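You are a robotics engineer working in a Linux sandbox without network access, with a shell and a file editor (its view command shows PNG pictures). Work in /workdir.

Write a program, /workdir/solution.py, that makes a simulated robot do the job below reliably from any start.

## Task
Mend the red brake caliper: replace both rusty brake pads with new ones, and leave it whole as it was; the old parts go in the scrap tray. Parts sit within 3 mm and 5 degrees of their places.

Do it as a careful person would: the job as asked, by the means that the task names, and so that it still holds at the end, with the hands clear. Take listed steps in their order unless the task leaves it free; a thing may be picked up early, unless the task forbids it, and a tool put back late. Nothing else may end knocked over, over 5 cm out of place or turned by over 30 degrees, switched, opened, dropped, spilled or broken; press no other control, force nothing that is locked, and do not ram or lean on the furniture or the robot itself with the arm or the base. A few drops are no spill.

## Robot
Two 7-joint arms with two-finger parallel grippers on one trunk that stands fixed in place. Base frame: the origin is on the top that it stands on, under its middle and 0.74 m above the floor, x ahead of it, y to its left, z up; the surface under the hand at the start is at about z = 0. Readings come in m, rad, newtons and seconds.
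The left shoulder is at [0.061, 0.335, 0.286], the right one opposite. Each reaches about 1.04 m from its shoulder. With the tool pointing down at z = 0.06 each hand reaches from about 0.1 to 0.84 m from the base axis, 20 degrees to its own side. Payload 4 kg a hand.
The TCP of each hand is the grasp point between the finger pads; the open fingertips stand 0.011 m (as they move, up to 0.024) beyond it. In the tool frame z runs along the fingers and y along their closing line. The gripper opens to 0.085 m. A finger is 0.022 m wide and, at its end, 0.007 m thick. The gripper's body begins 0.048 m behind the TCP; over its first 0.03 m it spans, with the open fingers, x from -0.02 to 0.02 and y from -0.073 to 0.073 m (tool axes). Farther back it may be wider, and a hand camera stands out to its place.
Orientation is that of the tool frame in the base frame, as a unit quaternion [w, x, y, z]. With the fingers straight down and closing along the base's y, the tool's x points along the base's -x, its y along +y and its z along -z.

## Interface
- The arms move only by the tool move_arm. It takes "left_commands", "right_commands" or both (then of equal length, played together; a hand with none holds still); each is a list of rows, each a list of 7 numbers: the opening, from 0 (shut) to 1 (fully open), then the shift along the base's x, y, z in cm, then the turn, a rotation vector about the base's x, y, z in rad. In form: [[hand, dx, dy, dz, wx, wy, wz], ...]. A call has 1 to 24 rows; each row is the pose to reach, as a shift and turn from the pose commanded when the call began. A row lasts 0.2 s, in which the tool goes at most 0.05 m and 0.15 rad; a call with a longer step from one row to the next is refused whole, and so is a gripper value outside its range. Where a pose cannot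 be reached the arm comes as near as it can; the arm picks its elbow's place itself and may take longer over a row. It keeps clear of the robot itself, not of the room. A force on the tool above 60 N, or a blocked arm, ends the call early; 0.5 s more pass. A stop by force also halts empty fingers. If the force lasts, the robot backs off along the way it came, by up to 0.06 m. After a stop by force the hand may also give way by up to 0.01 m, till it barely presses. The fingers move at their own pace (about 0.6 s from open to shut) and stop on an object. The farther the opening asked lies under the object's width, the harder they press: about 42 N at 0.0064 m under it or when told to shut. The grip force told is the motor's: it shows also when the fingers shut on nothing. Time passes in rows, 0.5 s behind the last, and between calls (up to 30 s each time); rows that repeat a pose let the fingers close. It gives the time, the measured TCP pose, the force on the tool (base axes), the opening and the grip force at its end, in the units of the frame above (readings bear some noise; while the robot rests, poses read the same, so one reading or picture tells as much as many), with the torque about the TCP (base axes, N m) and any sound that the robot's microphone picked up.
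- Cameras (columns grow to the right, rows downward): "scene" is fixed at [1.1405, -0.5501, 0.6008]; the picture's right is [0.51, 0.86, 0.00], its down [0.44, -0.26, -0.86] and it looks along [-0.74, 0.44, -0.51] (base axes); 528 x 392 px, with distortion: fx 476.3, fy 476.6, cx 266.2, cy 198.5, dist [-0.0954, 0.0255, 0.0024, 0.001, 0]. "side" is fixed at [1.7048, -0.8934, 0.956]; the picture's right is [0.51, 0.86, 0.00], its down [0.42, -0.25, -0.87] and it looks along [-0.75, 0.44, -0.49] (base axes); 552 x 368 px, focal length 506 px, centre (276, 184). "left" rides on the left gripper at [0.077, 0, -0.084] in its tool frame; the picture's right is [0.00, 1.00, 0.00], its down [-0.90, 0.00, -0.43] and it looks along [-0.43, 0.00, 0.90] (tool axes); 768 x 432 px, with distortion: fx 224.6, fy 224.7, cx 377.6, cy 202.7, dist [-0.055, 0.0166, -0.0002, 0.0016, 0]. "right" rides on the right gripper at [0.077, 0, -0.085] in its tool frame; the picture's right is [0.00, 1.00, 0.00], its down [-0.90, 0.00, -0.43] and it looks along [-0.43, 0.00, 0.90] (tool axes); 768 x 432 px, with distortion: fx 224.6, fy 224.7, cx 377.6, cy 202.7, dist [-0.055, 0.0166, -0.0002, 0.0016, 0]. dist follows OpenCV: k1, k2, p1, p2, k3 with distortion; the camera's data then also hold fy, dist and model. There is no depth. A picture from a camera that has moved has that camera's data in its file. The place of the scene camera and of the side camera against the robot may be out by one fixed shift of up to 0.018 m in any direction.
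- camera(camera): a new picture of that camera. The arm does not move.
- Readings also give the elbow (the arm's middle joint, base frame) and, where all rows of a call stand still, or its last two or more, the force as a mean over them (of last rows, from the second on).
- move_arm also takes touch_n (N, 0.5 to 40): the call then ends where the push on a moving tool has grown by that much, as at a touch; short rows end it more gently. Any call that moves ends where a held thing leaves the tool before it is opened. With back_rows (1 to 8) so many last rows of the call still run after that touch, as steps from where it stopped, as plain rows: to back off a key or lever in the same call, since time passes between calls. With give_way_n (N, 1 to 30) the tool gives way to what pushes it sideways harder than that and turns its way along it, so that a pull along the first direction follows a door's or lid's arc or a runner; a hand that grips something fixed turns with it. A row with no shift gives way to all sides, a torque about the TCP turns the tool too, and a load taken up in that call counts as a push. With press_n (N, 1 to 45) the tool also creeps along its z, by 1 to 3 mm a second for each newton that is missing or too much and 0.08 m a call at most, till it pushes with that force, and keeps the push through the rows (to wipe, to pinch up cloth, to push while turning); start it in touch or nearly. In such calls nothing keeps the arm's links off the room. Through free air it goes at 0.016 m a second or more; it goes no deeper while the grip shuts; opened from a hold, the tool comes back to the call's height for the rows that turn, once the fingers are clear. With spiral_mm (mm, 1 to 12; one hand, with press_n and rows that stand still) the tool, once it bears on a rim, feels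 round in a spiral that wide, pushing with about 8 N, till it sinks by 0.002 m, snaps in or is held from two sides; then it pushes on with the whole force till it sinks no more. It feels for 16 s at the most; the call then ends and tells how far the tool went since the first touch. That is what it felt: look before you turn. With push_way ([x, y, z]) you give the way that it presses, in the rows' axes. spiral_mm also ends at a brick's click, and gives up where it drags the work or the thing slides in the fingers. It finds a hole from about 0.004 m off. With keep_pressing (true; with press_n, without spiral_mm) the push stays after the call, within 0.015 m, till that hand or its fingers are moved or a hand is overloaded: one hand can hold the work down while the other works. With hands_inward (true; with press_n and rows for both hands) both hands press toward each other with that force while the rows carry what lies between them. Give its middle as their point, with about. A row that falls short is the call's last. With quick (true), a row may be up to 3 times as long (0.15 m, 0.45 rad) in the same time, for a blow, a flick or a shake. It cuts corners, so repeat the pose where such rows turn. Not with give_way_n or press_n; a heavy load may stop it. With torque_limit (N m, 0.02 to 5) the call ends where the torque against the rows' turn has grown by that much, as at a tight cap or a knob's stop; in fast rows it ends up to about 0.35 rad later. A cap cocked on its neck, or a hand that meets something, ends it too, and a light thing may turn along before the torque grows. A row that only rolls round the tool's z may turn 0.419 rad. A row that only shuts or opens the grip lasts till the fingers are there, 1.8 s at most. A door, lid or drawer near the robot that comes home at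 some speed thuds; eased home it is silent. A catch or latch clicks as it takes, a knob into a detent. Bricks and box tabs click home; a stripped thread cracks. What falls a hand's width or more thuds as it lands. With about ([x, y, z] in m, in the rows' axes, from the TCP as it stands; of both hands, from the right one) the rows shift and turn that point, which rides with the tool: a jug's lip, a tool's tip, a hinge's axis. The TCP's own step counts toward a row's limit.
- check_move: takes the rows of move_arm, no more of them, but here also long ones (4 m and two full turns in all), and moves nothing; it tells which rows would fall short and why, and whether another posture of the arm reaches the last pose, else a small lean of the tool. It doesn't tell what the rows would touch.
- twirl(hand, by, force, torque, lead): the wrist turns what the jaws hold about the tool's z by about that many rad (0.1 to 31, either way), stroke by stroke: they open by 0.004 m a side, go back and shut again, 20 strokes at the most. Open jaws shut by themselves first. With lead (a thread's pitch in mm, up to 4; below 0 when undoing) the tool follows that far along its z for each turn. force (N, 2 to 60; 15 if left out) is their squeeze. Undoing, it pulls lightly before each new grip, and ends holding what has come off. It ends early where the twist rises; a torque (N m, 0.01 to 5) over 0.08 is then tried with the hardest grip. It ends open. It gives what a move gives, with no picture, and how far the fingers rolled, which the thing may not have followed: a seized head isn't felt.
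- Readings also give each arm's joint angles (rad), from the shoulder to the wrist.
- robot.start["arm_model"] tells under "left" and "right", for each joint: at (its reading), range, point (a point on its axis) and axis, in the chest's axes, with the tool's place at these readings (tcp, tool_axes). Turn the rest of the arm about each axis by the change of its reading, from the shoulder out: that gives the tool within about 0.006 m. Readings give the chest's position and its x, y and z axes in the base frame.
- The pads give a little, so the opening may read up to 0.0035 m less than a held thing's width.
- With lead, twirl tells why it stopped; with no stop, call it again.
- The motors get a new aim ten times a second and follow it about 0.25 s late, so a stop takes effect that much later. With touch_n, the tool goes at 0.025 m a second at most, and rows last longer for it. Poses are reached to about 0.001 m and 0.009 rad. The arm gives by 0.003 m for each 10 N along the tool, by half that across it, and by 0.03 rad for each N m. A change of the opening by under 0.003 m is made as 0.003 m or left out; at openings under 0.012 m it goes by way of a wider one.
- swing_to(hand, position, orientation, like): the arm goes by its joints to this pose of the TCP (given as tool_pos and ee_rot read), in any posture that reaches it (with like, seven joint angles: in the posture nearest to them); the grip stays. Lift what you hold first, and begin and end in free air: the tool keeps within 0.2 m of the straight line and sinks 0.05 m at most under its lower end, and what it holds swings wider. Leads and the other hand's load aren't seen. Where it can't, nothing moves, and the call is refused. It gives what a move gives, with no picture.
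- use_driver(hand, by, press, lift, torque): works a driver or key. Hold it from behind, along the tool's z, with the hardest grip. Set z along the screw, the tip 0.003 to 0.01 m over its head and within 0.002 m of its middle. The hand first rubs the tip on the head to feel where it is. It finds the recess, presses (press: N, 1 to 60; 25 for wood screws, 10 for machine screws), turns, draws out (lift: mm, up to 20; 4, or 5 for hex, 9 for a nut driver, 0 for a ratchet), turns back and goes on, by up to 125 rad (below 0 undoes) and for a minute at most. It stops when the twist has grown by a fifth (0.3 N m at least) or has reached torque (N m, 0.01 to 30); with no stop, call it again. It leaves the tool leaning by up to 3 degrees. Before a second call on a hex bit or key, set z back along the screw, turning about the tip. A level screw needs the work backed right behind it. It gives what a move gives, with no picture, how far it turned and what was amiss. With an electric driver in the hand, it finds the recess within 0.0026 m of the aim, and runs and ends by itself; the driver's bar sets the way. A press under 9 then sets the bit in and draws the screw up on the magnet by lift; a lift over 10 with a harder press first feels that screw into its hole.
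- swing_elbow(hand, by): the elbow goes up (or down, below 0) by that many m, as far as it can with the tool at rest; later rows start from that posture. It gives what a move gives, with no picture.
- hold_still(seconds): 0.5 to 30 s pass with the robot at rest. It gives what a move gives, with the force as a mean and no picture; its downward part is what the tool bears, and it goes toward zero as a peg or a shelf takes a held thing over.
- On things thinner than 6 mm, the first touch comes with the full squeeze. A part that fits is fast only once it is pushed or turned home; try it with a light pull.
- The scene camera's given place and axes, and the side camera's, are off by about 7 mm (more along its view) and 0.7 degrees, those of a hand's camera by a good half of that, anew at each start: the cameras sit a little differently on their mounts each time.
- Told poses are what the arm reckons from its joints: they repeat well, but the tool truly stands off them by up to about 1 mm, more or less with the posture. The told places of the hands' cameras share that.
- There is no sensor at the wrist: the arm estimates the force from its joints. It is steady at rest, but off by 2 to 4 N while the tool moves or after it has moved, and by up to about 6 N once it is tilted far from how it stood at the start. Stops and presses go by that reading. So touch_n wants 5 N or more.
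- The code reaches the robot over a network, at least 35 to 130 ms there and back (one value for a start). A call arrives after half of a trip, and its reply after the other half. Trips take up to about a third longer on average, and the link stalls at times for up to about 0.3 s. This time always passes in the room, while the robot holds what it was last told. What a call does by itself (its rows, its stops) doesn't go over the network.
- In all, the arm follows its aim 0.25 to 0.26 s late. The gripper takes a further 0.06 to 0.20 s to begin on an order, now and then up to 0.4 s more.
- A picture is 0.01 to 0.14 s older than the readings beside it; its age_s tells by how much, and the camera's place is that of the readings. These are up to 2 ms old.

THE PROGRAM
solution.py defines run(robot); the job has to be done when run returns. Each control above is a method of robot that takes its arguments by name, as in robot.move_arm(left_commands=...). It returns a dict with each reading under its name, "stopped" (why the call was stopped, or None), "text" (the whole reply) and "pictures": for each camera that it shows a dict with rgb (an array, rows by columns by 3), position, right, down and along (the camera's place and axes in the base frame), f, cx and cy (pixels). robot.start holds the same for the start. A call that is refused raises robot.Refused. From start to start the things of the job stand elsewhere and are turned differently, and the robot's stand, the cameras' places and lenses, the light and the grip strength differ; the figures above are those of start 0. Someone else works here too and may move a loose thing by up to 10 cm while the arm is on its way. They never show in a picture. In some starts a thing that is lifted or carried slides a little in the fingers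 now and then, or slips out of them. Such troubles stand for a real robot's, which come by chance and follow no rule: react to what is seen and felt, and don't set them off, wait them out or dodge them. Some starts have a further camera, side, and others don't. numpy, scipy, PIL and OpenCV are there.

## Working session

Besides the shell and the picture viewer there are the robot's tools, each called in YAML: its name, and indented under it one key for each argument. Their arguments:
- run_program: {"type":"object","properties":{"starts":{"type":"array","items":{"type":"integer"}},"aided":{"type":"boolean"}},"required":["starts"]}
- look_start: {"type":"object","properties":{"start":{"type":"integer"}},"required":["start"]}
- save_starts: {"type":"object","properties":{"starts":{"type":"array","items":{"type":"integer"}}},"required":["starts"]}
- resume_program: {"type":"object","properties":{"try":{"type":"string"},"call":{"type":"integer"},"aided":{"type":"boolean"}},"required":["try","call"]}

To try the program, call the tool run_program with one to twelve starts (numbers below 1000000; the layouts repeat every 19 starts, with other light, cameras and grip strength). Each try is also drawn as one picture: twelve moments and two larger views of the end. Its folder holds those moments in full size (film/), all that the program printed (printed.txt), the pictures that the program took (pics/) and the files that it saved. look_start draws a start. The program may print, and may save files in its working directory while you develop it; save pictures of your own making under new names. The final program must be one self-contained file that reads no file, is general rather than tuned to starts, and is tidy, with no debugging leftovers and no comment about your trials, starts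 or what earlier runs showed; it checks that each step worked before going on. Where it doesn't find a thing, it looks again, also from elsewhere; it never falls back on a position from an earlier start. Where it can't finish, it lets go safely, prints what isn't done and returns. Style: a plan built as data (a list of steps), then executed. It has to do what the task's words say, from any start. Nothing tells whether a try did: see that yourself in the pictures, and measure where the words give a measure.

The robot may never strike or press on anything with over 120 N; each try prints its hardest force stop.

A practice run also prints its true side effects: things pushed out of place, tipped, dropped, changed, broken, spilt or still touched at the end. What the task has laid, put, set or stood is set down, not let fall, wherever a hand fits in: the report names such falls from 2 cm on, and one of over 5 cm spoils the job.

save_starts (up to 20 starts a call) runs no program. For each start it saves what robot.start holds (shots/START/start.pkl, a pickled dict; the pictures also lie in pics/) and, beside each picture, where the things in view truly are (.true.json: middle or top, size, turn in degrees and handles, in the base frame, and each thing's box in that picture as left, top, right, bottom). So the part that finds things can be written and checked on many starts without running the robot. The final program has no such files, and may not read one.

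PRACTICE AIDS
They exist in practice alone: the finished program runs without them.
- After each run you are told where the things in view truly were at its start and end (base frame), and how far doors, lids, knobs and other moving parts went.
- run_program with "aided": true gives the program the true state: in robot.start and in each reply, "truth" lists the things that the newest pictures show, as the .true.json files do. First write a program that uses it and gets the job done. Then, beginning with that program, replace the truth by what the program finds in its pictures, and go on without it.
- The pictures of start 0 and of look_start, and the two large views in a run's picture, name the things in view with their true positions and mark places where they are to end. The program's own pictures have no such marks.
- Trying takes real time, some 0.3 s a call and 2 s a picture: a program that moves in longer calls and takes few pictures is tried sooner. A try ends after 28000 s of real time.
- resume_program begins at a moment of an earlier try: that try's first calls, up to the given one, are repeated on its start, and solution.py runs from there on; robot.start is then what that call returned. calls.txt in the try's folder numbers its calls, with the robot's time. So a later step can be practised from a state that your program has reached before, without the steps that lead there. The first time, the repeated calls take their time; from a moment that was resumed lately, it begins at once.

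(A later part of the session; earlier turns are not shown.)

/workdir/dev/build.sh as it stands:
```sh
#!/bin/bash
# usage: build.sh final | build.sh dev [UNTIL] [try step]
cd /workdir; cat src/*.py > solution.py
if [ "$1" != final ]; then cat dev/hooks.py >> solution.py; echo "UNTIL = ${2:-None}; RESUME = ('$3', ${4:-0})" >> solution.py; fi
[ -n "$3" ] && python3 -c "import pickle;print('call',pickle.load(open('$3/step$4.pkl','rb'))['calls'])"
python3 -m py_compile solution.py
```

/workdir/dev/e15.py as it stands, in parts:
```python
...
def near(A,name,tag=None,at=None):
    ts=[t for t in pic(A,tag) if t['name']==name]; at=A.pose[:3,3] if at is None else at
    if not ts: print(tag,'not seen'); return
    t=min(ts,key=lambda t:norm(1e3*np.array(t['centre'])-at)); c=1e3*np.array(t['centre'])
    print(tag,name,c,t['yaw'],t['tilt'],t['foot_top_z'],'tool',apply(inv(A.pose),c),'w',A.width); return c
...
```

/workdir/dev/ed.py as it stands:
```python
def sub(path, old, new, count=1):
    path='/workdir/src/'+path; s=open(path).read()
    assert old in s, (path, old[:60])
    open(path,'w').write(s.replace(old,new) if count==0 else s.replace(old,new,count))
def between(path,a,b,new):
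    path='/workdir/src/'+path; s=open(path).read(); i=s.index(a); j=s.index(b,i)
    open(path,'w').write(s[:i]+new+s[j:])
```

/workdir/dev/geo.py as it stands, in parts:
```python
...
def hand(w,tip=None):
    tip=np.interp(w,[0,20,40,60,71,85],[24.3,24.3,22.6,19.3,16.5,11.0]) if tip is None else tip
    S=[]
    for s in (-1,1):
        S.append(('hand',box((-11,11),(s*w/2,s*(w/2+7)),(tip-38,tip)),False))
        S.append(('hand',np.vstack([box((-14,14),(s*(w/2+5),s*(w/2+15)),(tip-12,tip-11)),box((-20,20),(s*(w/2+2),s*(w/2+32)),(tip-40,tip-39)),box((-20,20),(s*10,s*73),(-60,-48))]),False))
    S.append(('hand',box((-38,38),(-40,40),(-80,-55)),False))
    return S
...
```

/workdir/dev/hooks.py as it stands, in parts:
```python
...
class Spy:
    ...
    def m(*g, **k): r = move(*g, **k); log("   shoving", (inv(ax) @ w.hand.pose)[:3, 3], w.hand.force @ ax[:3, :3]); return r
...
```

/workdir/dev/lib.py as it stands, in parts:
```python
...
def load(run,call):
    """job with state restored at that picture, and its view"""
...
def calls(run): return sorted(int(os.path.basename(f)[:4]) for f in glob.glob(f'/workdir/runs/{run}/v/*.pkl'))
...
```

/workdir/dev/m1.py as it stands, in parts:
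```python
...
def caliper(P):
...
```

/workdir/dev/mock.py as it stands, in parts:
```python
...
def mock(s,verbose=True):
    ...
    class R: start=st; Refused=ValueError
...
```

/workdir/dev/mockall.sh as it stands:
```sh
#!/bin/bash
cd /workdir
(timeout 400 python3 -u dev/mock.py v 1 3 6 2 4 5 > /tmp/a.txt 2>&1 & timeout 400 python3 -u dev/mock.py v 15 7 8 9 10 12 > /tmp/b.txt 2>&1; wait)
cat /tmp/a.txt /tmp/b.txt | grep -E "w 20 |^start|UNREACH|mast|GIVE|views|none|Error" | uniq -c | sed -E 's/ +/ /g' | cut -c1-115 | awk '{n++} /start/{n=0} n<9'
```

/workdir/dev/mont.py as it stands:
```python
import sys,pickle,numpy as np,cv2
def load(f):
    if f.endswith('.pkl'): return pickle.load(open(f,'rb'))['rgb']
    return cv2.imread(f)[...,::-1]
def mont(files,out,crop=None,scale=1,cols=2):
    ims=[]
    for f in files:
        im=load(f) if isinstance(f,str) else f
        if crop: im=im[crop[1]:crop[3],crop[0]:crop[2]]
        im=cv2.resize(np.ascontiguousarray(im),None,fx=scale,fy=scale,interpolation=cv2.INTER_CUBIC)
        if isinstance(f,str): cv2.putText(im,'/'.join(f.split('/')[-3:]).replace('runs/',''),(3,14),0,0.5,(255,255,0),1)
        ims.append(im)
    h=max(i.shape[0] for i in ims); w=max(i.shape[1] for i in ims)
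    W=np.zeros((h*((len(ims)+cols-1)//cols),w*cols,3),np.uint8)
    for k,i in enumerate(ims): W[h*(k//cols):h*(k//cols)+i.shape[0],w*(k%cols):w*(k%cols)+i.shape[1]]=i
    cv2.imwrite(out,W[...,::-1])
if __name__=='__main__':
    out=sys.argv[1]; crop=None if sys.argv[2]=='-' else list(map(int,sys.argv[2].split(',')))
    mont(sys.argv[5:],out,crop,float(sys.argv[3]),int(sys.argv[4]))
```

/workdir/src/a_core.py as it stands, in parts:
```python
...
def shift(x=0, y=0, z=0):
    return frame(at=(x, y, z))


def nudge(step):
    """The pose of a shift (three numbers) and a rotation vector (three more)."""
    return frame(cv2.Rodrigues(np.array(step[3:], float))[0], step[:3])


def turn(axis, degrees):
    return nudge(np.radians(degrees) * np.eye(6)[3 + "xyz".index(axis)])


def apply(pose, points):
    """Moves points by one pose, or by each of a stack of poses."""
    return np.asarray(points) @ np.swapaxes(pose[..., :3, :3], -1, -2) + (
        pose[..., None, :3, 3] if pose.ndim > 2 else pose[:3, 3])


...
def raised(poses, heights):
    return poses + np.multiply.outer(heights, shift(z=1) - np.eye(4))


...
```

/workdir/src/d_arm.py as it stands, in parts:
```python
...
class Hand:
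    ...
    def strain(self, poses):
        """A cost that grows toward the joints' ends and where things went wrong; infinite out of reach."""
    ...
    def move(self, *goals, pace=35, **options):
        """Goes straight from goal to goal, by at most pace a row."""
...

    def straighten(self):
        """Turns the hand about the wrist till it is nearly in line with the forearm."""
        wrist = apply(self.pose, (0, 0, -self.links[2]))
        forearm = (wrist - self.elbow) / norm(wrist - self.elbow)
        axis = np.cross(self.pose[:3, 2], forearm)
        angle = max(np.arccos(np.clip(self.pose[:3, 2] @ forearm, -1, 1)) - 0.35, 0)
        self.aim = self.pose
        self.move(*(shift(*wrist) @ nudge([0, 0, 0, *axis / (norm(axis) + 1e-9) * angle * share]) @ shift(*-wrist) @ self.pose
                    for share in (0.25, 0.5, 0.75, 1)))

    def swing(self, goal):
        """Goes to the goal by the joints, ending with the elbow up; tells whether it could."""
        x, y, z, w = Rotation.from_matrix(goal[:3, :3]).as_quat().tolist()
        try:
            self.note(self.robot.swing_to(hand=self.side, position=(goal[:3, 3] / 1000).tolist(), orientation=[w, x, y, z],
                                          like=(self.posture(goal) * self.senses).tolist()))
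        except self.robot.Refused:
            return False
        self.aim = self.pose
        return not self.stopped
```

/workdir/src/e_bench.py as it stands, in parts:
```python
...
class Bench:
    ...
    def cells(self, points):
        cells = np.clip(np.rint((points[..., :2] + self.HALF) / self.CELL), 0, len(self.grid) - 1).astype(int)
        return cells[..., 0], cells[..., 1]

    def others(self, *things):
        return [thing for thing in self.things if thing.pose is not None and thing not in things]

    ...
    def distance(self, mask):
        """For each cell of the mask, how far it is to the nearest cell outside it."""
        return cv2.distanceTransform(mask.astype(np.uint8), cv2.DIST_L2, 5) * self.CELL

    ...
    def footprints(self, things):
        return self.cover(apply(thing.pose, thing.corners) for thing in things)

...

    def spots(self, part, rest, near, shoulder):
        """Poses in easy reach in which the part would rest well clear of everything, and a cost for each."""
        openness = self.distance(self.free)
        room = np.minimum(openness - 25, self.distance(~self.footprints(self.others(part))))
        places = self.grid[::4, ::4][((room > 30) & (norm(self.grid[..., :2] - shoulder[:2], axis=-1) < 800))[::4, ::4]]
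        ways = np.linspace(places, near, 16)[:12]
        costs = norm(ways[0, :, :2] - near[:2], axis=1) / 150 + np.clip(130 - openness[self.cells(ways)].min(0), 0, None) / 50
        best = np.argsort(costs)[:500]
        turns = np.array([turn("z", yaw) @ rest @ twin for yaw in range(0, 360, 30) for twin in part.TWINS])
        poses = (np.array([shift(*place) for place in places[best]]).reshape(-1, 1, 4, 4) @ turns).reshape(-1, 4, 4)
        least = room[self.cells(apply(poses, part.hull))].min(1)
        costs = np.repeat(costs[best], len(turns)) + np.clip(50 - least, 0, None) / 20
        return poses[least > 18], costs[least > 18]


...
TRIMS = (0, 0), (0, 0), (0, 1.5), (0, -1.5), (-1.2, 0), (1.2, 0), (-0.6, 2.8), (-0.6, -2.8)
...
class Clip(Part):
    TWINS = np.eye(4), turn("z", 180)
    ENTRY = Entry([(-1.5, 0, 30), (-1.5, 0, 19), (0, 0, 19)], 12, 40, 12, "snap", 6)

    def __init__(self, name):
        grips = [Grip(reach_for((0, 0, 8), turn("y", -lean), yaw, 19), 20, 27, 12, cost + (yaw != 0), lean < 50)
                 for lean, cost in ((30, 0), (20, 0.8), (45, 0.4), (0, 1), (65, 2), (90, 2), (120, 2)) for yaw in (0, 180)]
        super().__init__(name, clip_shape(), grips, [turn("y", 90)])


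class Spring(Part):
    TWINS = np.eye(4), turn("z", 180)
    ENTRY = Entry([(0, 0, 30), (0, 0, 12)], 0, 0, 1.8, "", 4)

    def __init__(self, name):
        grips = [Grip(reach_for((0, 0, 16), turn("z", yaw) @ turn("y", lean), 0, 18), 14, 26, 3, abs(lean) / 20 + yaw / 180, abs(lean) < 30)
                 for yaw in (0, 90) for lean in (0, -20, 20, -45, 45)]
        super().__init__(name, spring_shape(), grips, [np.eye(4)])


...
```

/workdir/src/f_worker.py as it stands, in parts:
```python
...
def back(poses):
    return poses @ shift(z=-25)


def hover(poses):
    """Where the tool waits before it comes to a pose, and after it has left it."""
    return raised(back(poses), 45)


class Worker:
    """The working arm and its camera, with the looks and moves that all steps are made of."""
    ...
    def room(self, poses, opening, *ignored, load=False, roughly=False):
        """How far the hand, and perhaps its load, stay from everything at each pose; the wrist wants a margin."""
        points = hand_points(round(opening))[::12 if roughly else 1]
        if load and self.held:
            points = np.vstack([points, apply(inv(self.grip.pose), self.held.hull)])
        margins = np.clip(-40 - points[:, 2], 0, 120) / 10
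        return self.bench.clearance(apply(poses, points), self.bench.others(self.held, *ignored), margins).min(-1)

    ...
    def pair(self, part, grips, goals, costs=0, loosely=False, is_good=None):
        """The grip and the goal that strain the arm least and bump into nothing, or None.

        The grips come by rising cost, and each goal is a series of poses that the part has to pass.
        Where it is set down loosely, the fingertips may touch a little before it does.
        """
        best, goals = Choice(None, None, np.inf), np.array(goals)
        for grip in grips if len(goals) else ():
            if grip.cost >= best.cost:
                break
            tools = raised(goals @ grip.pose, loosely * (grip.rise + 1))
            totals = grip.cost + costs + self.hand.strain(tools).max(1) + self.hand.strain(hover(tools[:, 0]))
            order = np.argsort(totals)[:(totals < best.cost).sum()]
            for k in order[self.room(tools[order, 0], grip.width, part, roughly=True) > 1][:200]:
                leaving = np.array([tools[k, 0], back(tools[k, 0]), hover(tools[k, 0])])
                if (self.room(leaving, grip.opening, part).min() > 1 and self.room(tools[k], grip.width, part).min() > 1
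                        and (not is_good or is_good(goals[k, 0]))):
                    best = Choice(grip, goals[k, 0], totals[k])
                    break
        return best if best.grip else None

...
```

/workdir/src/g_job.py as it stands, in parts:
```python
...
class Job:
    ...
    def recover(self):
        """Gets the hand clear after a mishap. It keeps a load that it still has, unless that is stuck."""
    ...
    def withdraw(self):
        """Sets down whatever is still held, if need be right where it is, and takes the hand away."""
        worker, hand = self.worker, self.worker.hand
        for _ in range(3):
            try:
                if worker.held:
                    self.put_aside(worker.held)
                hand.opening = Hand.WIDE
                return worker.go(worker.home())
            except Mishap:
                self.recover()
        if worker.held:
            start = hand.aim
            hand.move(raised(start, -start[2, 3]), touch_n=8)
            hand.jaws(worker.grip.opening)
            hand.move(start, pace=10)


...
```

```bash
cd /workdir && python3 - <<'E'
exec(open('/workdir/dev/ed.py').read())
between('d_arm.py','    def straighten(self):','    def swing(self','''    def straighten(self):
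        """Turns the hand about the wrist till it is nearly in line with the forearm, without letting it sink."""
        self.aim, wrist = self.pose, apply(self.pose, (0, 0, -self.links[2]))
        bend = Rotation.align_vectors([wrist - self.elbow], [self.pose[:3, 2]])[0].as_rotvec()
        poses = [shift(*wrist) @ nudge([0, 0, 0, *bend * share]) @ shift(*-wrist) @ self.pose for share in (0.2, 0.4, 0.6, 0.8)]
        self.move(*(raised(pose, max(0, self.pose[2, 3] - pose[2, 3])) for pose in poses))

''')
sub('e_bench.py','12, 40, 12, "snap", 6)','12, 40, 12, "snap", len(TRIMS))')
sub('e_bench.py','0, 0, 1.8, "", 4)','0, 0, 1.8, "", len(TRIMS))')
sub('g_job.py','''            except Mishap:
                self.recover()
        if worker.held:''','''            except (Mishap, self.robot.Refused):
                self.recover()
        if worker.held:''')
E
python3 -c "
import scipy,numpy,cv2,sys;print(scipy.__version__,numpy.__version__,cv2.__version__,sys.version)
from scipy.spatial.transform import Rotation as R
print(R.align_vectors([[100,0,0]],[[0,0,-1]])[0].apply([0,0,-1]),R.align_vectors([[100,0,0]],[[0,0,-1]])[0].as_rotvec())"; dev/mockall.sh
```

```text
1.16.1 2.3.5 4.12.0 3.13.15 (main, Aug  5 2026, 12:25:43) [GCC 15.3.0]
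[ 1.00000000e+00  0.00000000e+00 -2.22044605e-16] [ 0.         -1.57079633  0.        ]
 1 grip [-9.5 0. 24.5] w 20 c 0.6 z [ 0. -0.5 -0.9] goal [ 500. -540. 3.] z [ 0.4 -0.8 -0.5] strain 0.0 1.0s
 1 none
 1 grip [-20.5 -0. 24.5] w 20 c 0.2 z [ 0.4 -0.8 -0.5] goal [165. -29. 106.] z [ 0. -0.5 -0.9] strain 0.3 0.0s
 1 mast/hill -12.098338569986538 [165. -9.6 160.5]
 1 start 1 rows 3487 cpu 16
 1 grip [-9.5 0. 24.5] w 20 c 0.1 z [ 0.5 0. -0.9] goal [ 780. -280. 3.] z [ 0.9 -0. -0.5] strain 0.0 1.3s
 1 grip [-21.5 0. 24.5] w 20 c 0.0 z [ 0.9 -0. -0.5] goal [ 429. -135. 106.] z [ 0.5 0. -0.9] strain 0.2 0.1s
 1 start 3 rows 2702 cpu 9
 1 grip [ 9.5 0. 24.5] w 20 c 0.0 z [ 0.5 -0. -0.9] goal [680. 300. 3.] z [ 0.9 0. -0.5] strain 0.0 2.2s
 1 none
 1 grip [18.5 0. 25.9] w 20 c 0.9 z [ 0.9 -0. -0.3] goal [571. 135. 106.] z [ 0.3 -0. -0.9] strain 0.0 0.1s
 1 start 6 rows 2847 cpu 12
 1 grip [-9.5 0. 24.5] w 20 c 0.1 z [ 0.5 0. -0.9] goal [ 760. -260. 3.] z [ 0.9 -0. -0.5] strain 0.0 0.8s
 1 grip [-20.5 0. 24.5] w 20 c 0.0 z [ 0.9 0. -0.5] goal [ 429. -135. 106.] z [ 0.5 0. -0.9] strain 0.2 0.0s
 1 start 2 rows 2785 cpu 8
 1 grip [-9.5 0. 24.5] w 20 c 0.1 z [ 0.5 0. -0.9] goal [740. 80. 3.] z [ 0.7 0.4 -0.5] strain 0.0 1.9s
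 1 UNREACHABLE [727.9 76.1 165.8] [ 0.6 1.3 0. 0. -0.1 1.6 -2.3]
 1 grip [-20.5 0. 24.5] w 20 c 0.0 z [ 0.8 0.4 -0.5] goal [ 429. -135. 106.] z [ 0.5 0. -0.9] strain 0.2 0.0s
 1 start 4 rows 2736 cpu 8
 1 none
 1 grip [ 9.5 0. 24.5] w 20 c 0.0 z [-0.5 0. -0.9] goal [ 600. -240. 3.] z [ 0.7 0.4 -0.5] strain 0.0 0.8s
 1 grip [20.5 0. 24.5] w 20 c 0.4 z [ 0.7 0.4 -0.5] goal [ 429. -135. 106.] z [ 0.5 -0. -0.9] strain 0.2 0.2s
 1 start 5 rows 2802 cpu 11
 1 grip [-9.5 0. 24.5] w 20 c 0.6 z [ 0. -0.5 -0.9] goal [ 500. -480. 3.] z [ 0.4 -0.8 -0.5] strain 0.0 0.6s
 1 none
 1 mast/hill -27.749077867221217 [153.7 202. 130.1]
 1 grip [-20.5 0. 24.5] w 20 c 0.0 z [ 0.4 -0.7 -0.5] goal [165. -29. 106.] z [ 0. -0.5 -0.9] strain 0.3 0.0s
 1 start 15 rows 3269 cpu 14
 1 grip [-9.5 0. 24.5] w 20 c 0.1 z [ 0.5 0. -0.9] goal [620. -80. 3.] z [ 0. 0.9 -0.5] strain 0.0 1.6s
 1 grip [-20.5 0. 24.5] w 20 c 0.0 z [ 0. 0.9 -0.5] goal [ 429. -135. 106.] z [ 0.5 -0. -0.9] strain 0.2 0.0s
 1 start 7 rows 2645 cpu 11
 1 grip [ 9.5 0. 24.5] w 20 c 0.0 z [ 0.5 -0. -0.9] goal [360. 60. 3.] z [ 0.4 0.7 -0.5] strain 0.6 2.4s
 1 none
 1 grip [18.5 -0. 25.9] w 20 c 2.2 z [ 0.5 0.8 -0.3] goal [571. 135. 106.] z [ 0.3 -0. -0.9] strain 0.0 0.1s
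 1 start 8 rows 2806 cpu 11
 1 grip [ 9.5 0. 24.5] w 20 c 0.0 z [ 0.5 -0. -0.9] goal [360. 80. 3.] z [ 0.4 0.7 -0.5] strain 0.7 2.2s
 1 none
 1 UNREACHABLE [796.1 150.3 238.2] [-0.3 1.2 0. 0. 0.1 1.7 1.6]
 1 grip [18.5 -0. 25.9] w 20 c 2.3 z [ 0.5 0.8 -0.3] goal [571. 135. 106.] z [ 0.3 -0. -0.9] strain 0.0 0.1s
 1 start 9 rows 2870 cpu 11
 1 grip [-9.5 0. 24.5] w 20 c 0.1 z [ 0.5 0. -0.9] goal [ 720. -280. 3.] z [ 0.9 -0. -0.5] strain 0.0 1.5s
 1 grip [-20.5 0. 24.5] w 20 c 0.0 z [ 0.9 -0. -0.5] goal [ 429. -135. 106.] z [ 0.5 -0. -0.9] strain 0.2 0.1s
 1 start 10 rows 2682 cpu 9
 1 grip [ 9.5 0. 24.5] w 20 c 0.0 z [ 0.5 -0. -0.9] goal [680. 300. 3.] z [ 0.9 0. -0.5] strain 0.0 2.1s
 1 none
 1 grip [18.5 0. 25.9] w 20 c 0.9 z [ 0.9 -0. -0.3] goal [571. 135. 106.] z [ 0.3 -0. -0.9] strain 0.0 0.1s
 1 start 12 rows 2813 cpu 10
```

```bash
cd /workdir && sed -i 's/roughly=True) > 1\]\[:200\]/roughly=True) > 1][:1000]/' src/f_worker.py && timeout 300 python3 -u dev/mock.py v 5 | cut -c1-140 | head -40
```

```text
pull the clip off
   none
   grip [ 9.5  0.  24.5] w 20 c 0.0 z [-0.5  0.  -0.9] goal [ 600. -240.    3.] z [ 0.7  0.4 -0.5] strain 0.0 0.6s
draw the first pin
   grip [51.  0. 17.] w 11 c 0.0 z [-0.  0. -1.] goal [ 472.  -162.5   96. ] z [-0.  0. -1.] strain 0.0 0.0s
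   grip [23.5  0.  17. ] w 6 c 0.0 z [-0. -0. -1.] goal [ 507.  -162.5   96. ] z [-0.  0. -1.] strain 0.0 0.0s
   grip [23.5  0.  17. ] w 6 c 0.0 z [-0. -0. -1.] goal [ 340.  -200.2    4.4] z [-0. -0. -1.] strain 0.1 0.1s
draw the second pin
   grip [51.  0. 17.] w 11 c 0.0 z [-0.  0. -1.] goal [ 472.  -107.5   96. ] z [-0.  0. -1.] strain 0.0 0.0s
   grip [23.5 -0.  17. ] w 6 c 0.0 z [-0. -0. -1.] goal [ 507.  -107.5   96. ] z [-0.  0. -1.] strain 0.0 0.0s
   grip [23.5 -0.  17. ] w 6 c 0.0 z [-0. -0. -1.] goal [280.2 -60.    4.4] z [ 0.  0. -1.] strain 0.0 0.1s
lift the spring off
   grip [ 0.  0. 34.] w 14 c 0.0 z [-0.  0. -1.] goal [ 620. -100.    0.] z [ 0. -0. -1.] strain 0.0 0.2s
scrap the first old pad
   grip [ 4.  0. 57.] w 8 c 0.0 z [-0. -0. -1.] goal [ 729.1 -181.6   14. ] z [ 0.6  0.4 -0.7] strain 0.0 0.1s
scrap the second old pad
   grip [ 4.  0. 57.] w 8 c 0.0 z [ 0.  0. -1.] goal [ 794.3 -153.6   14. ] z [ 0.6  0.4 -0.7] strain 0.0 0.3s
fit the first new pad
   grip [ 7.5  1.5 56.9] w 15 c 1.5 z [ 0.  -0.1 -1. ] goal [ 496. -135.   40.] z [ 0.   0.1 -1. ] strain 0.0 0.0s
fit the second new pad
   grip [ 7.5  1.5 56.9] w 15 c 0.4 z [ 0.  -0.1 -1. ] goal [ 444. -135.   40.] z [ 0.  -0.1 -1. ] strain 0.0 0.0s
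put the spring back
   grip [ 0.  0. 34.] w 14 c 0.0 z [ 0.  0. -1.] goal [ 470. -135.   84.] z [-0.  0. -1.] strain 0.0 0.0s
push the first pin home
   grip [ 3.2  0.  22. ] w 6 c 0.0 z [ 0. -0. -1.] goal [ 569.  -162.5   96. ] z [-0.  0. -1.] strain 0.0 0.0s
   grip [68. -2. 18.] w 0 c 0.0 z [-0.  0. -1.] goal [ 518.  -162.5   96. ] z [-0.  0. -1.] strain 0.0 0.0s
push the second pin home
   grip [ 3.2  0.  22. ] w 6 c 0.0 z [ 0. -0. -1.] goal [ 569.  -107.5   96. ] z [-0.  0. -1.] strain 0.0 0.0s
   grip [68. -2. 18.] w 0 c 0.0 z [-0.  0. -1.] goal [ 518.  -107.5   96. ] z [-0.  0. -1.] strain 0.0 0.0s
snap the clip on
   grip [20.5  0.  24.5] w 20 c 0.4 z [ 0.7  0.4 -0.5] goal [ 429. -135.  106.] z [ 0.5 -0.  -0.9] strain 0.2 0.2s
start 5 rows 2802 cpu 7
```

```bash
cd /workdir && cat > /tmp/d5.py <<'E'
import sys; sys.argv=['x']
exec(open('/workdir/dev/mock.py').read().split("if __name__")[0])
def pair(self, part, grips, goals, costs=0, loosely=False, is_good=None):
    if is_good and part.name=='clip':
        goals=np.array(goals); grips=list(grips)
        print('goals',len(goals),'finite',np.isfinite(costs).sum())
        for grip in grips:
            tools = raised(goals @ grip.pose, loosely * (grip.rise + 1))
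            totals = grip.cost + costs + self.hand.strain(tools).max(1) + self.hand.strain(hover(tools[:, 0]))
            order = np.argsort(totals)[:np.isfinite(totals).sum()]
            o2=order[self.room(tools[order, 0], grip.width, part, roughly=True) > 1]
            ok=[k for k in o2[:1000] if self.room(np.array([tools[k, 0], back(tools[k, 0]), hover(tools[k, 0])]), grip.opening, part).min() > 1]
            g=[k for k in ok[:150] if is_good(goals[k,0])]
            print(grip.pose[:3,3],grip.pose[:3,0],'c %.1f'%grip.cost,len(order),len(o2),len(ok),len(g),[(goals[k,0,:2,3].round().tolist(),round(totals[k],1)) for k in (g or ok)[:3]])
        S.append(1)
        if len(S)==2: sys.exit()
    return P(self,part,grips,goals,costs,loosely,is_good)
S=[];P=Worker.pair; Worker.pair=pair
mock(5,False)
E
python3 /tmp/d5.py
```

```text
goals 4359 finite 1624
[ 9.5  0.  24.5] [ 0.9 -0.  -0.5] c 0.0 587 48 1 0 [([600.0, -240.0], np.float64(3.4))]
[-9.5  0.  24.5] [-0.9  0.  -0.5] c 0.1 587 48 1 0 [([600.0, -240.0], np.float64(2.8))]
[ 6.5  0.  25.9] [ 0.9 -0.  -0.3] c 0.8 772 6 0 0 []
[-6.5  0.  25.9] [-0.9  0.  -0.3] c 0.8 772 6 0 0 []
[ 0.  0. 27.] [ 1. -0. -0.] c 1.0 872 0 0 0 []
[-9.5  0.  24.5] [ 0.9 -0.   0.5] c 1.1 711 0 0 0 []
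[ 0.  0. 27.] [-1.  0. -0.] c 1.4 871 0 0 0 []
[-6.5  0.  25.9] [ 0.9 -0.   0.3] c 1.8 827 0 0 0 []
[ 0.  0. 27.] [ 1. -0. -0.] c 2.0 872 0 0 0 []
[ 9.5  0.  24.5] [-0.9  0.   0.5] c 2.3 711 0 0 0 []
[ 0.  0. 27.] [-1.  0. -0.] c 2.4 871 0 0 0 []
[ 6.5  0.  25.9] [-0.9  0.   0.3] c 2.9 825 0 0 0 []
   none
goals 4359 finite 3005
[ 9.5  0.  24.5] [ 0.9 -0.  -0.5] c 0.0 589 48 1 1 [([600.0, -240.0], np.float64(2.6))]
[-9.5  0.  24.5] [-0.9  0.  -0.5] c 0.1 589 48 1 1 [([600.0, -240.0], np.float64(2.7))]
[ 6.5  0.  25.9] [ 0.9 -0.  -0.3] c 0.8 778 6 0 0 []
[-6.5  0.  25.9] [-0.9  0.  -0.3] c 0.8 778 6 0 0 []
[ 0.  0. 27.] [ 1. -0. -0.] c 1.0 1013 0 0 0 []
[-9.5  0.  24.5] [ 0.9 -0.   0.5] c 1.1 907 0 0 0 []
[ 0.  0. 27.] [-1.  0. -0.] c 1.4 1012 0 0 0 []
[-6.5  0.  25.9] [ 0.9 -0.   0.3] c 1.8 995 0 0 0 []
[ 0.  0. 27.] [ 1. -0. -0.] c 2.0 1013 0 0 0 []
[ 9.5  0.  24.5] [-0.9  0.   0.5] c 2.3 906 0 0 0 []
[ 0.  0. 27.] [-1.  0. -0.] c 2.4 1012 0 0 0 []
[ 6.5  0.  25.9] [-0.9  0.   0.3] c 2.9 992 0 0 0 []
```

```bash
cd /workdir && cat > /tmp/d6.py <<'E'
import sys; A=sys.argv[1:]; sys.argv=['x']
exec(open('/workdir/dev/lib.py').read())
ims=[]
for run in A:
    C=calls(run); d=pickle.load(open(f'/workdir/runs/{run}/step0.pkl','rb')); c=[x for x in C if x>d['calls']][0]
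    job,v=load(run,c); b=job.bench; w=job.worker; p=job.parts['clip']
    im=np.dstack([255-b.hills*200//290]*3).astype(np.uint8); im[b.free]=(230,200,150); im[b.footprints(b.others())]=(200,60,60)
    goals,costs=b.spots(p,p.rests[0],job.caliper.centre,w.hand.shoulder)
    for g in goals: im[b.cells(g[:3,3])]=(0,0,255)
    n=0
    for grip in p.grips[:2]:
        tools=raised(goals@grip.pose,grip.rise+1); ok=np.isfinite(w.hand.strain(tools)+w.hand.strain(hover(tools)))
        ks=np.flatnonzero(ok); ks=ks[w.room(tools[ks],grip.width,p,roughly=True)>1]
        for k in ks:
            if w.room(np.array([tools[k],back(tools[k]),hover(tools[k])]),grip.opening,p).min()>1:
                n+=1; i,j=b.cells(goals[k,:3,3]); im[i-1:i+2,j-1:j+2]=(0,200,0)
    print(run,len(goals),n)
    ims.append(cv2.resize(im[180:440,70:370][::-1,::-1],None,fx=1.5,fy=1.5,interpolation=cv2.INTER_NEAREST))
W=3; ims+=[ims[0]*0]*(-len(ims)%W)
from PIL import Image
Image.fromarray(np.vstack([np.hstack(ims[i:i+W]) for i in range(0,len(ims),W)])).save('/tmp/m.png')
E
python3 /tmp/d6.py 026_start5 026_start3 026_start10 026_start8 026_start9 026_start15
```

```text
026_start5 7635 4
026_start3 6880 54
026_start10 8070 90
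026_start8 6708 508
026_start9 5680 308
026_start15 9540 1774
```

View /tmp/m.png

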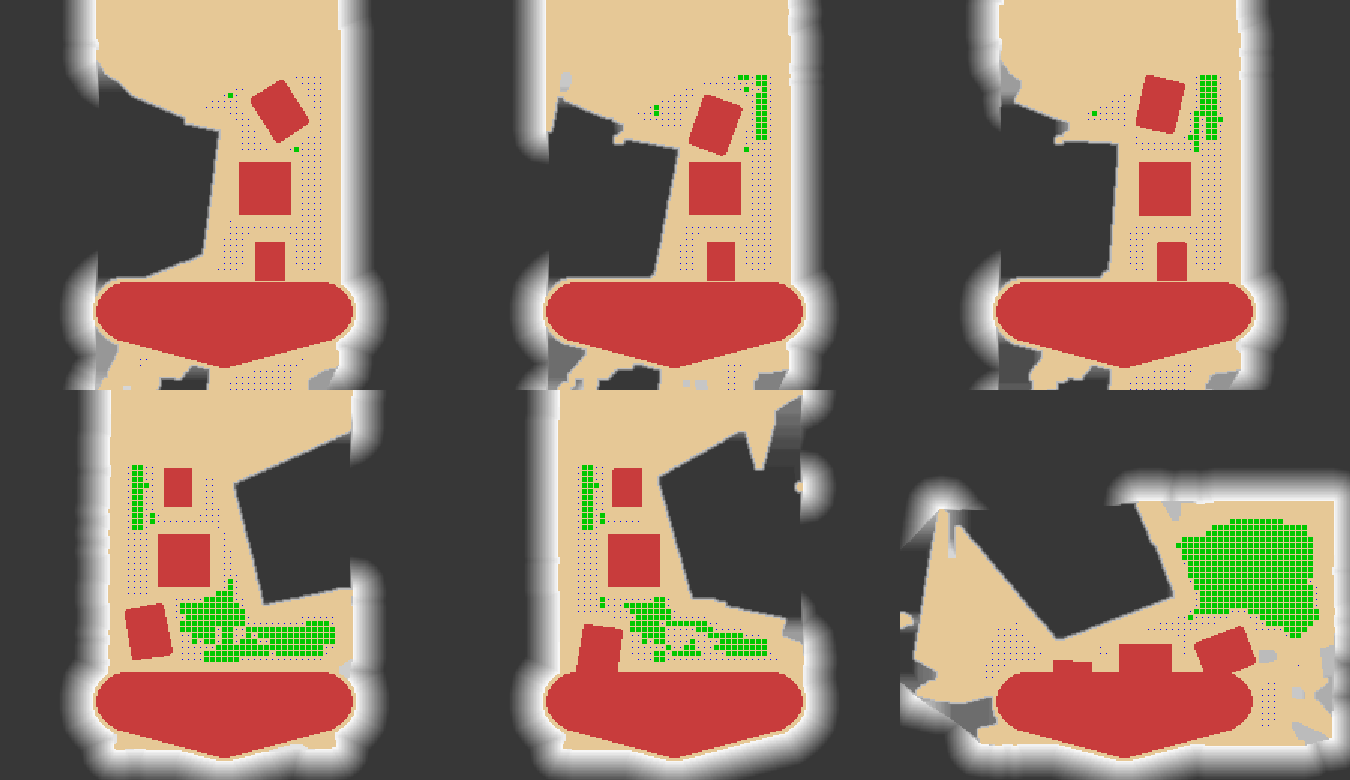

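```bash
cd /workdir && python3 - <<'E'
exec(open('/workdir/dev/ed.py').read())
between('e_bench.py','    def spots(self','        poses = (np.array([shift(*place)','''    def spots(self, part, rest, near, shoulder):
        """Poses within reach in which the part would rest well clear of everything, and a cost for each."""
        openness, reach = self.distance(self.free), norm(self.grid[..., :2] - shoulder[:2], axis=-1)
        room = np.minimum(openness - 25, self.distance(~self.footprints(self.others(part))))
        places = self.grid[::4, ::4][((room > 30) & (reach < 900))[::4, ::4]]
        ways = np.linspace(places, near, 16)[:12]
        costs = (norm(ways[0, :, :2] - near[:2], axis=1) / 150 + np.maximum(reach[self.cells(places)] - 780, 0) / 80
                 + np.maximum(130 - openness[self.cells(ways)].min(0), 0) / 50)
        best = np.argsort(costs)[:600]
        turns = np.array([turn("z", yaw) @ rest @ twin for yaw in range(0, 360, 15) for twin in part.TWINS])
''')
sub('f_worker.py','[:1000]','[:400]')
E
python3 /tmp/d6.py 026_start5 026_start3 026_start10 026_start8 026_start9 026_start15; dev/mockall.sh
```

```text
026_start5 19764 148
026_start3 19870 447
026_start10 20480 390
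026_start8 16356 1120
026_start9 13668 746
026_start15 21988 3775
 1 grip [-9.5 0. 24.5] w 20 c 0.6 z [ 0. -0.5 -0.9] goal [ 440. -580. 3.] z [ 0.2 -0.8 -0.5] strain 0.0 1.2s
 1 none
 1 mast/hill -27.816685920535832 [153.7 202. 130.1]
 1 mast/hill -26.365273256953174 [242.3 271.6 126.1]
 1 grip [-20.5 0. 24.5] w 20 c 0.0 z [ 0.2 -0.8 -0.5] goal [165. -29. 106.] z [-0. -0.5 -0.9] strain 0.3 0.0s
 1 start 1 rows 3466 cpu 19
 1 grip [-9.5 0. 24.5] w 20 c 0.1 z [ 0.5 0. -0.9] goal [ 820. -260. 3.] z [ 0.8 0.2 -0.5] strain 0.0 1.6s
 1 grip [-21.5 0. 24.5] w 20 c 0.0 z [ 0.8 0.2 -0.5] goal [ 429. -135. 106.] z [ 0.5 -0. -0.9] strain 0.2 0.0s
 1 start 3 rows 2702 cpu 10
 1 grip [ 9.5 0. 24.5] w 20 c 0.0 z [ 0.5 -0. -0.9] goal [680. 300. 3.] z [ 0.9 0. -0.5] strain 0.0 5.0s
 1 none
 1 grip [18.5 0. 25.9] w 20 c 0.9 z [ 0.9 -0. -0.3] goal [571. 135. 106.] z [ 0.3 -0. -0.9] strain 0.0 0.1s
 1 start 6 rows 2835 cpu 14
 1 grip [-9.5 0. 24.5] w 20 c 0.1 z [ 0.5 0. -0.9] goal [ 740. -260. 3.] z [ 0.8 0.2 -0.5] strain 0.0 1.1s
 1 grip [-20.5 0. 24.5] w 20 c 0.0 z [ 0.8 0.2 -0.5] goal [ 429. -135. 106.] z [ 0.5 0. -0.9] strain 0.2 0.1s
 1 start 2 rows 2779 cpu 11
 1 grip [-9.5 0. 24.5] w 20 c 0.1 z [ 0.5 0. -0.9] goal [760. 40. 3.] z [ 0.8 0.2 -0.5] strain 0.0 2.3s
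 1 grip [-20.5 0. 24.5] w 20 c 0.0 z [ 0.8 0.2 -0.5] goal [ 429. -135. 106.] z [ 0.5 -0. -0.9] strain 0.2 0.0s
 1 start 4 rows 2755 cpu 11
 1 grip [-9.5 0. 24.5] w 20 c 0.1 z [ 0.5 0. -0.9] goal [ 860. -280. 3.] z [ 0.8 0.2 -0.5] strain 0.0 1.5s
 1 grip [-21.5 0. 24.5] w 20 c 0.0 z [ 0.8 0.2 -0.5] goal [ 429. -135. 106.] z [ 0.5 -0. -0.9] strain 0.2 0.1s
 1 start 5 rows 2812 cpu 10
 1 grip [-9.5 0. 24.5] w 20 c 0.6 z [ 0. -0.5 -0.9] goal [ 500. -480. 3.] z [ 0.4 -0.8 -0.5] strain 0.0 1.0s
 1 none
 1 mast/hill -27.749077867221217 [153.7 202. 130.1]
 1 grip [-20.5 0. 24.5] w 20 c 0.0 z [ 0.4 -0.7 -0.5] goal [165. -29. 106.] z [ 0. -0.5 -0.9] strain 0.3 0.1s
 1 start 15 rows 3311 cpu 16
 1 grip [-9.5 0. 24.5] w 20 c 0.1 z [ 0.5 0. -0.9] goal [ 640. -260. 3.] z [ 0.8 0.2 -0.5] strain 0.0 1.9s
 1 grip [-20.5 0. 24.5] w 20 c 0.4 z [ 0.8 0.2 -0.5] goal [ 429. -135. 106.] z [ 0.5 -0. -0.9] strain 0.2 0.1s
 1 start 7 rows 2745 cpu 10
 1 grip [ 9.5 0. 24.5] w 20 c 0.0 z [ 0.5 -0. -0.9] goal [ 260. -100. 3.] z [-0.2 -0.8 -0.5] strain 0.0 3.3s
 1 none
 1 grip [18.5 0. 25.9] w 20 c 0.8 z [-0.2 -0.9 -0.3] goal [571. 135. 106.] z [ 0.3 -0. -0.9] strain 0.0 0.1s
 1 start 8 rows 2879 cpu 13
 1 grip [ 9.5 0. 24.5] w 20 c 0.0 z [ 0.5 -0. -0.9] goal [700. 260. 3.] z [ 0.8 -0.2 -0.5] strain 0.0 2.1s
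 1 none
 1 UNREACHABLE [796.1 150.3 238.2] [-0.3 1.2 0. 0. 0.1 1.7 1.6]
 1 grip [18.5 0. 25.9] w 20 c 0.8 z [ 0.9 -0.2 -0.3] goal [571. 135. 106.] z [ 0.3 -0. -0.9] strain 0.0 0.1s
 1 start 9 rows 2827 cpu 13
 1 grip [-9.5 0. 24.5] w 20 c 0.1 z [ 0.5 0. -0.9] goal [ 660. -260. 3.] z [ 0.8 0.2 -0.5] strain 0.0 1.1s
 1 grip [-20.5 -0. 24.5] w 20 c 0.1 z [ 0.8 0.2 -0.5] goal [ 429. -135. 106.] z [ 0.5 0. -0.9] strain 0.2 0.0s
 1 start 10 rows 2714 cpu 9
 1 grip [ 9.5 0. 24.5] w 20 c 0.0 z [ 0.5 -0. -0.9] goal [680. 300. 3.] z [ 0.9 0. -0.5] strain 0.0 4.6s
 1 none
 1 grip [18.5 0. 25.9] w 20 c 0.9 z [ 0.9 -0. -0.3] goal [571. 135. 106.] z [ 0.3 -0. -0.9] strain 0.0 0.1s
 1 start 12 rows 2833 cpu 14
```

```bash
cd /workdir && dev/build.sh dev && cp -r src /tmp/src_027
```

```text
(no output)
```

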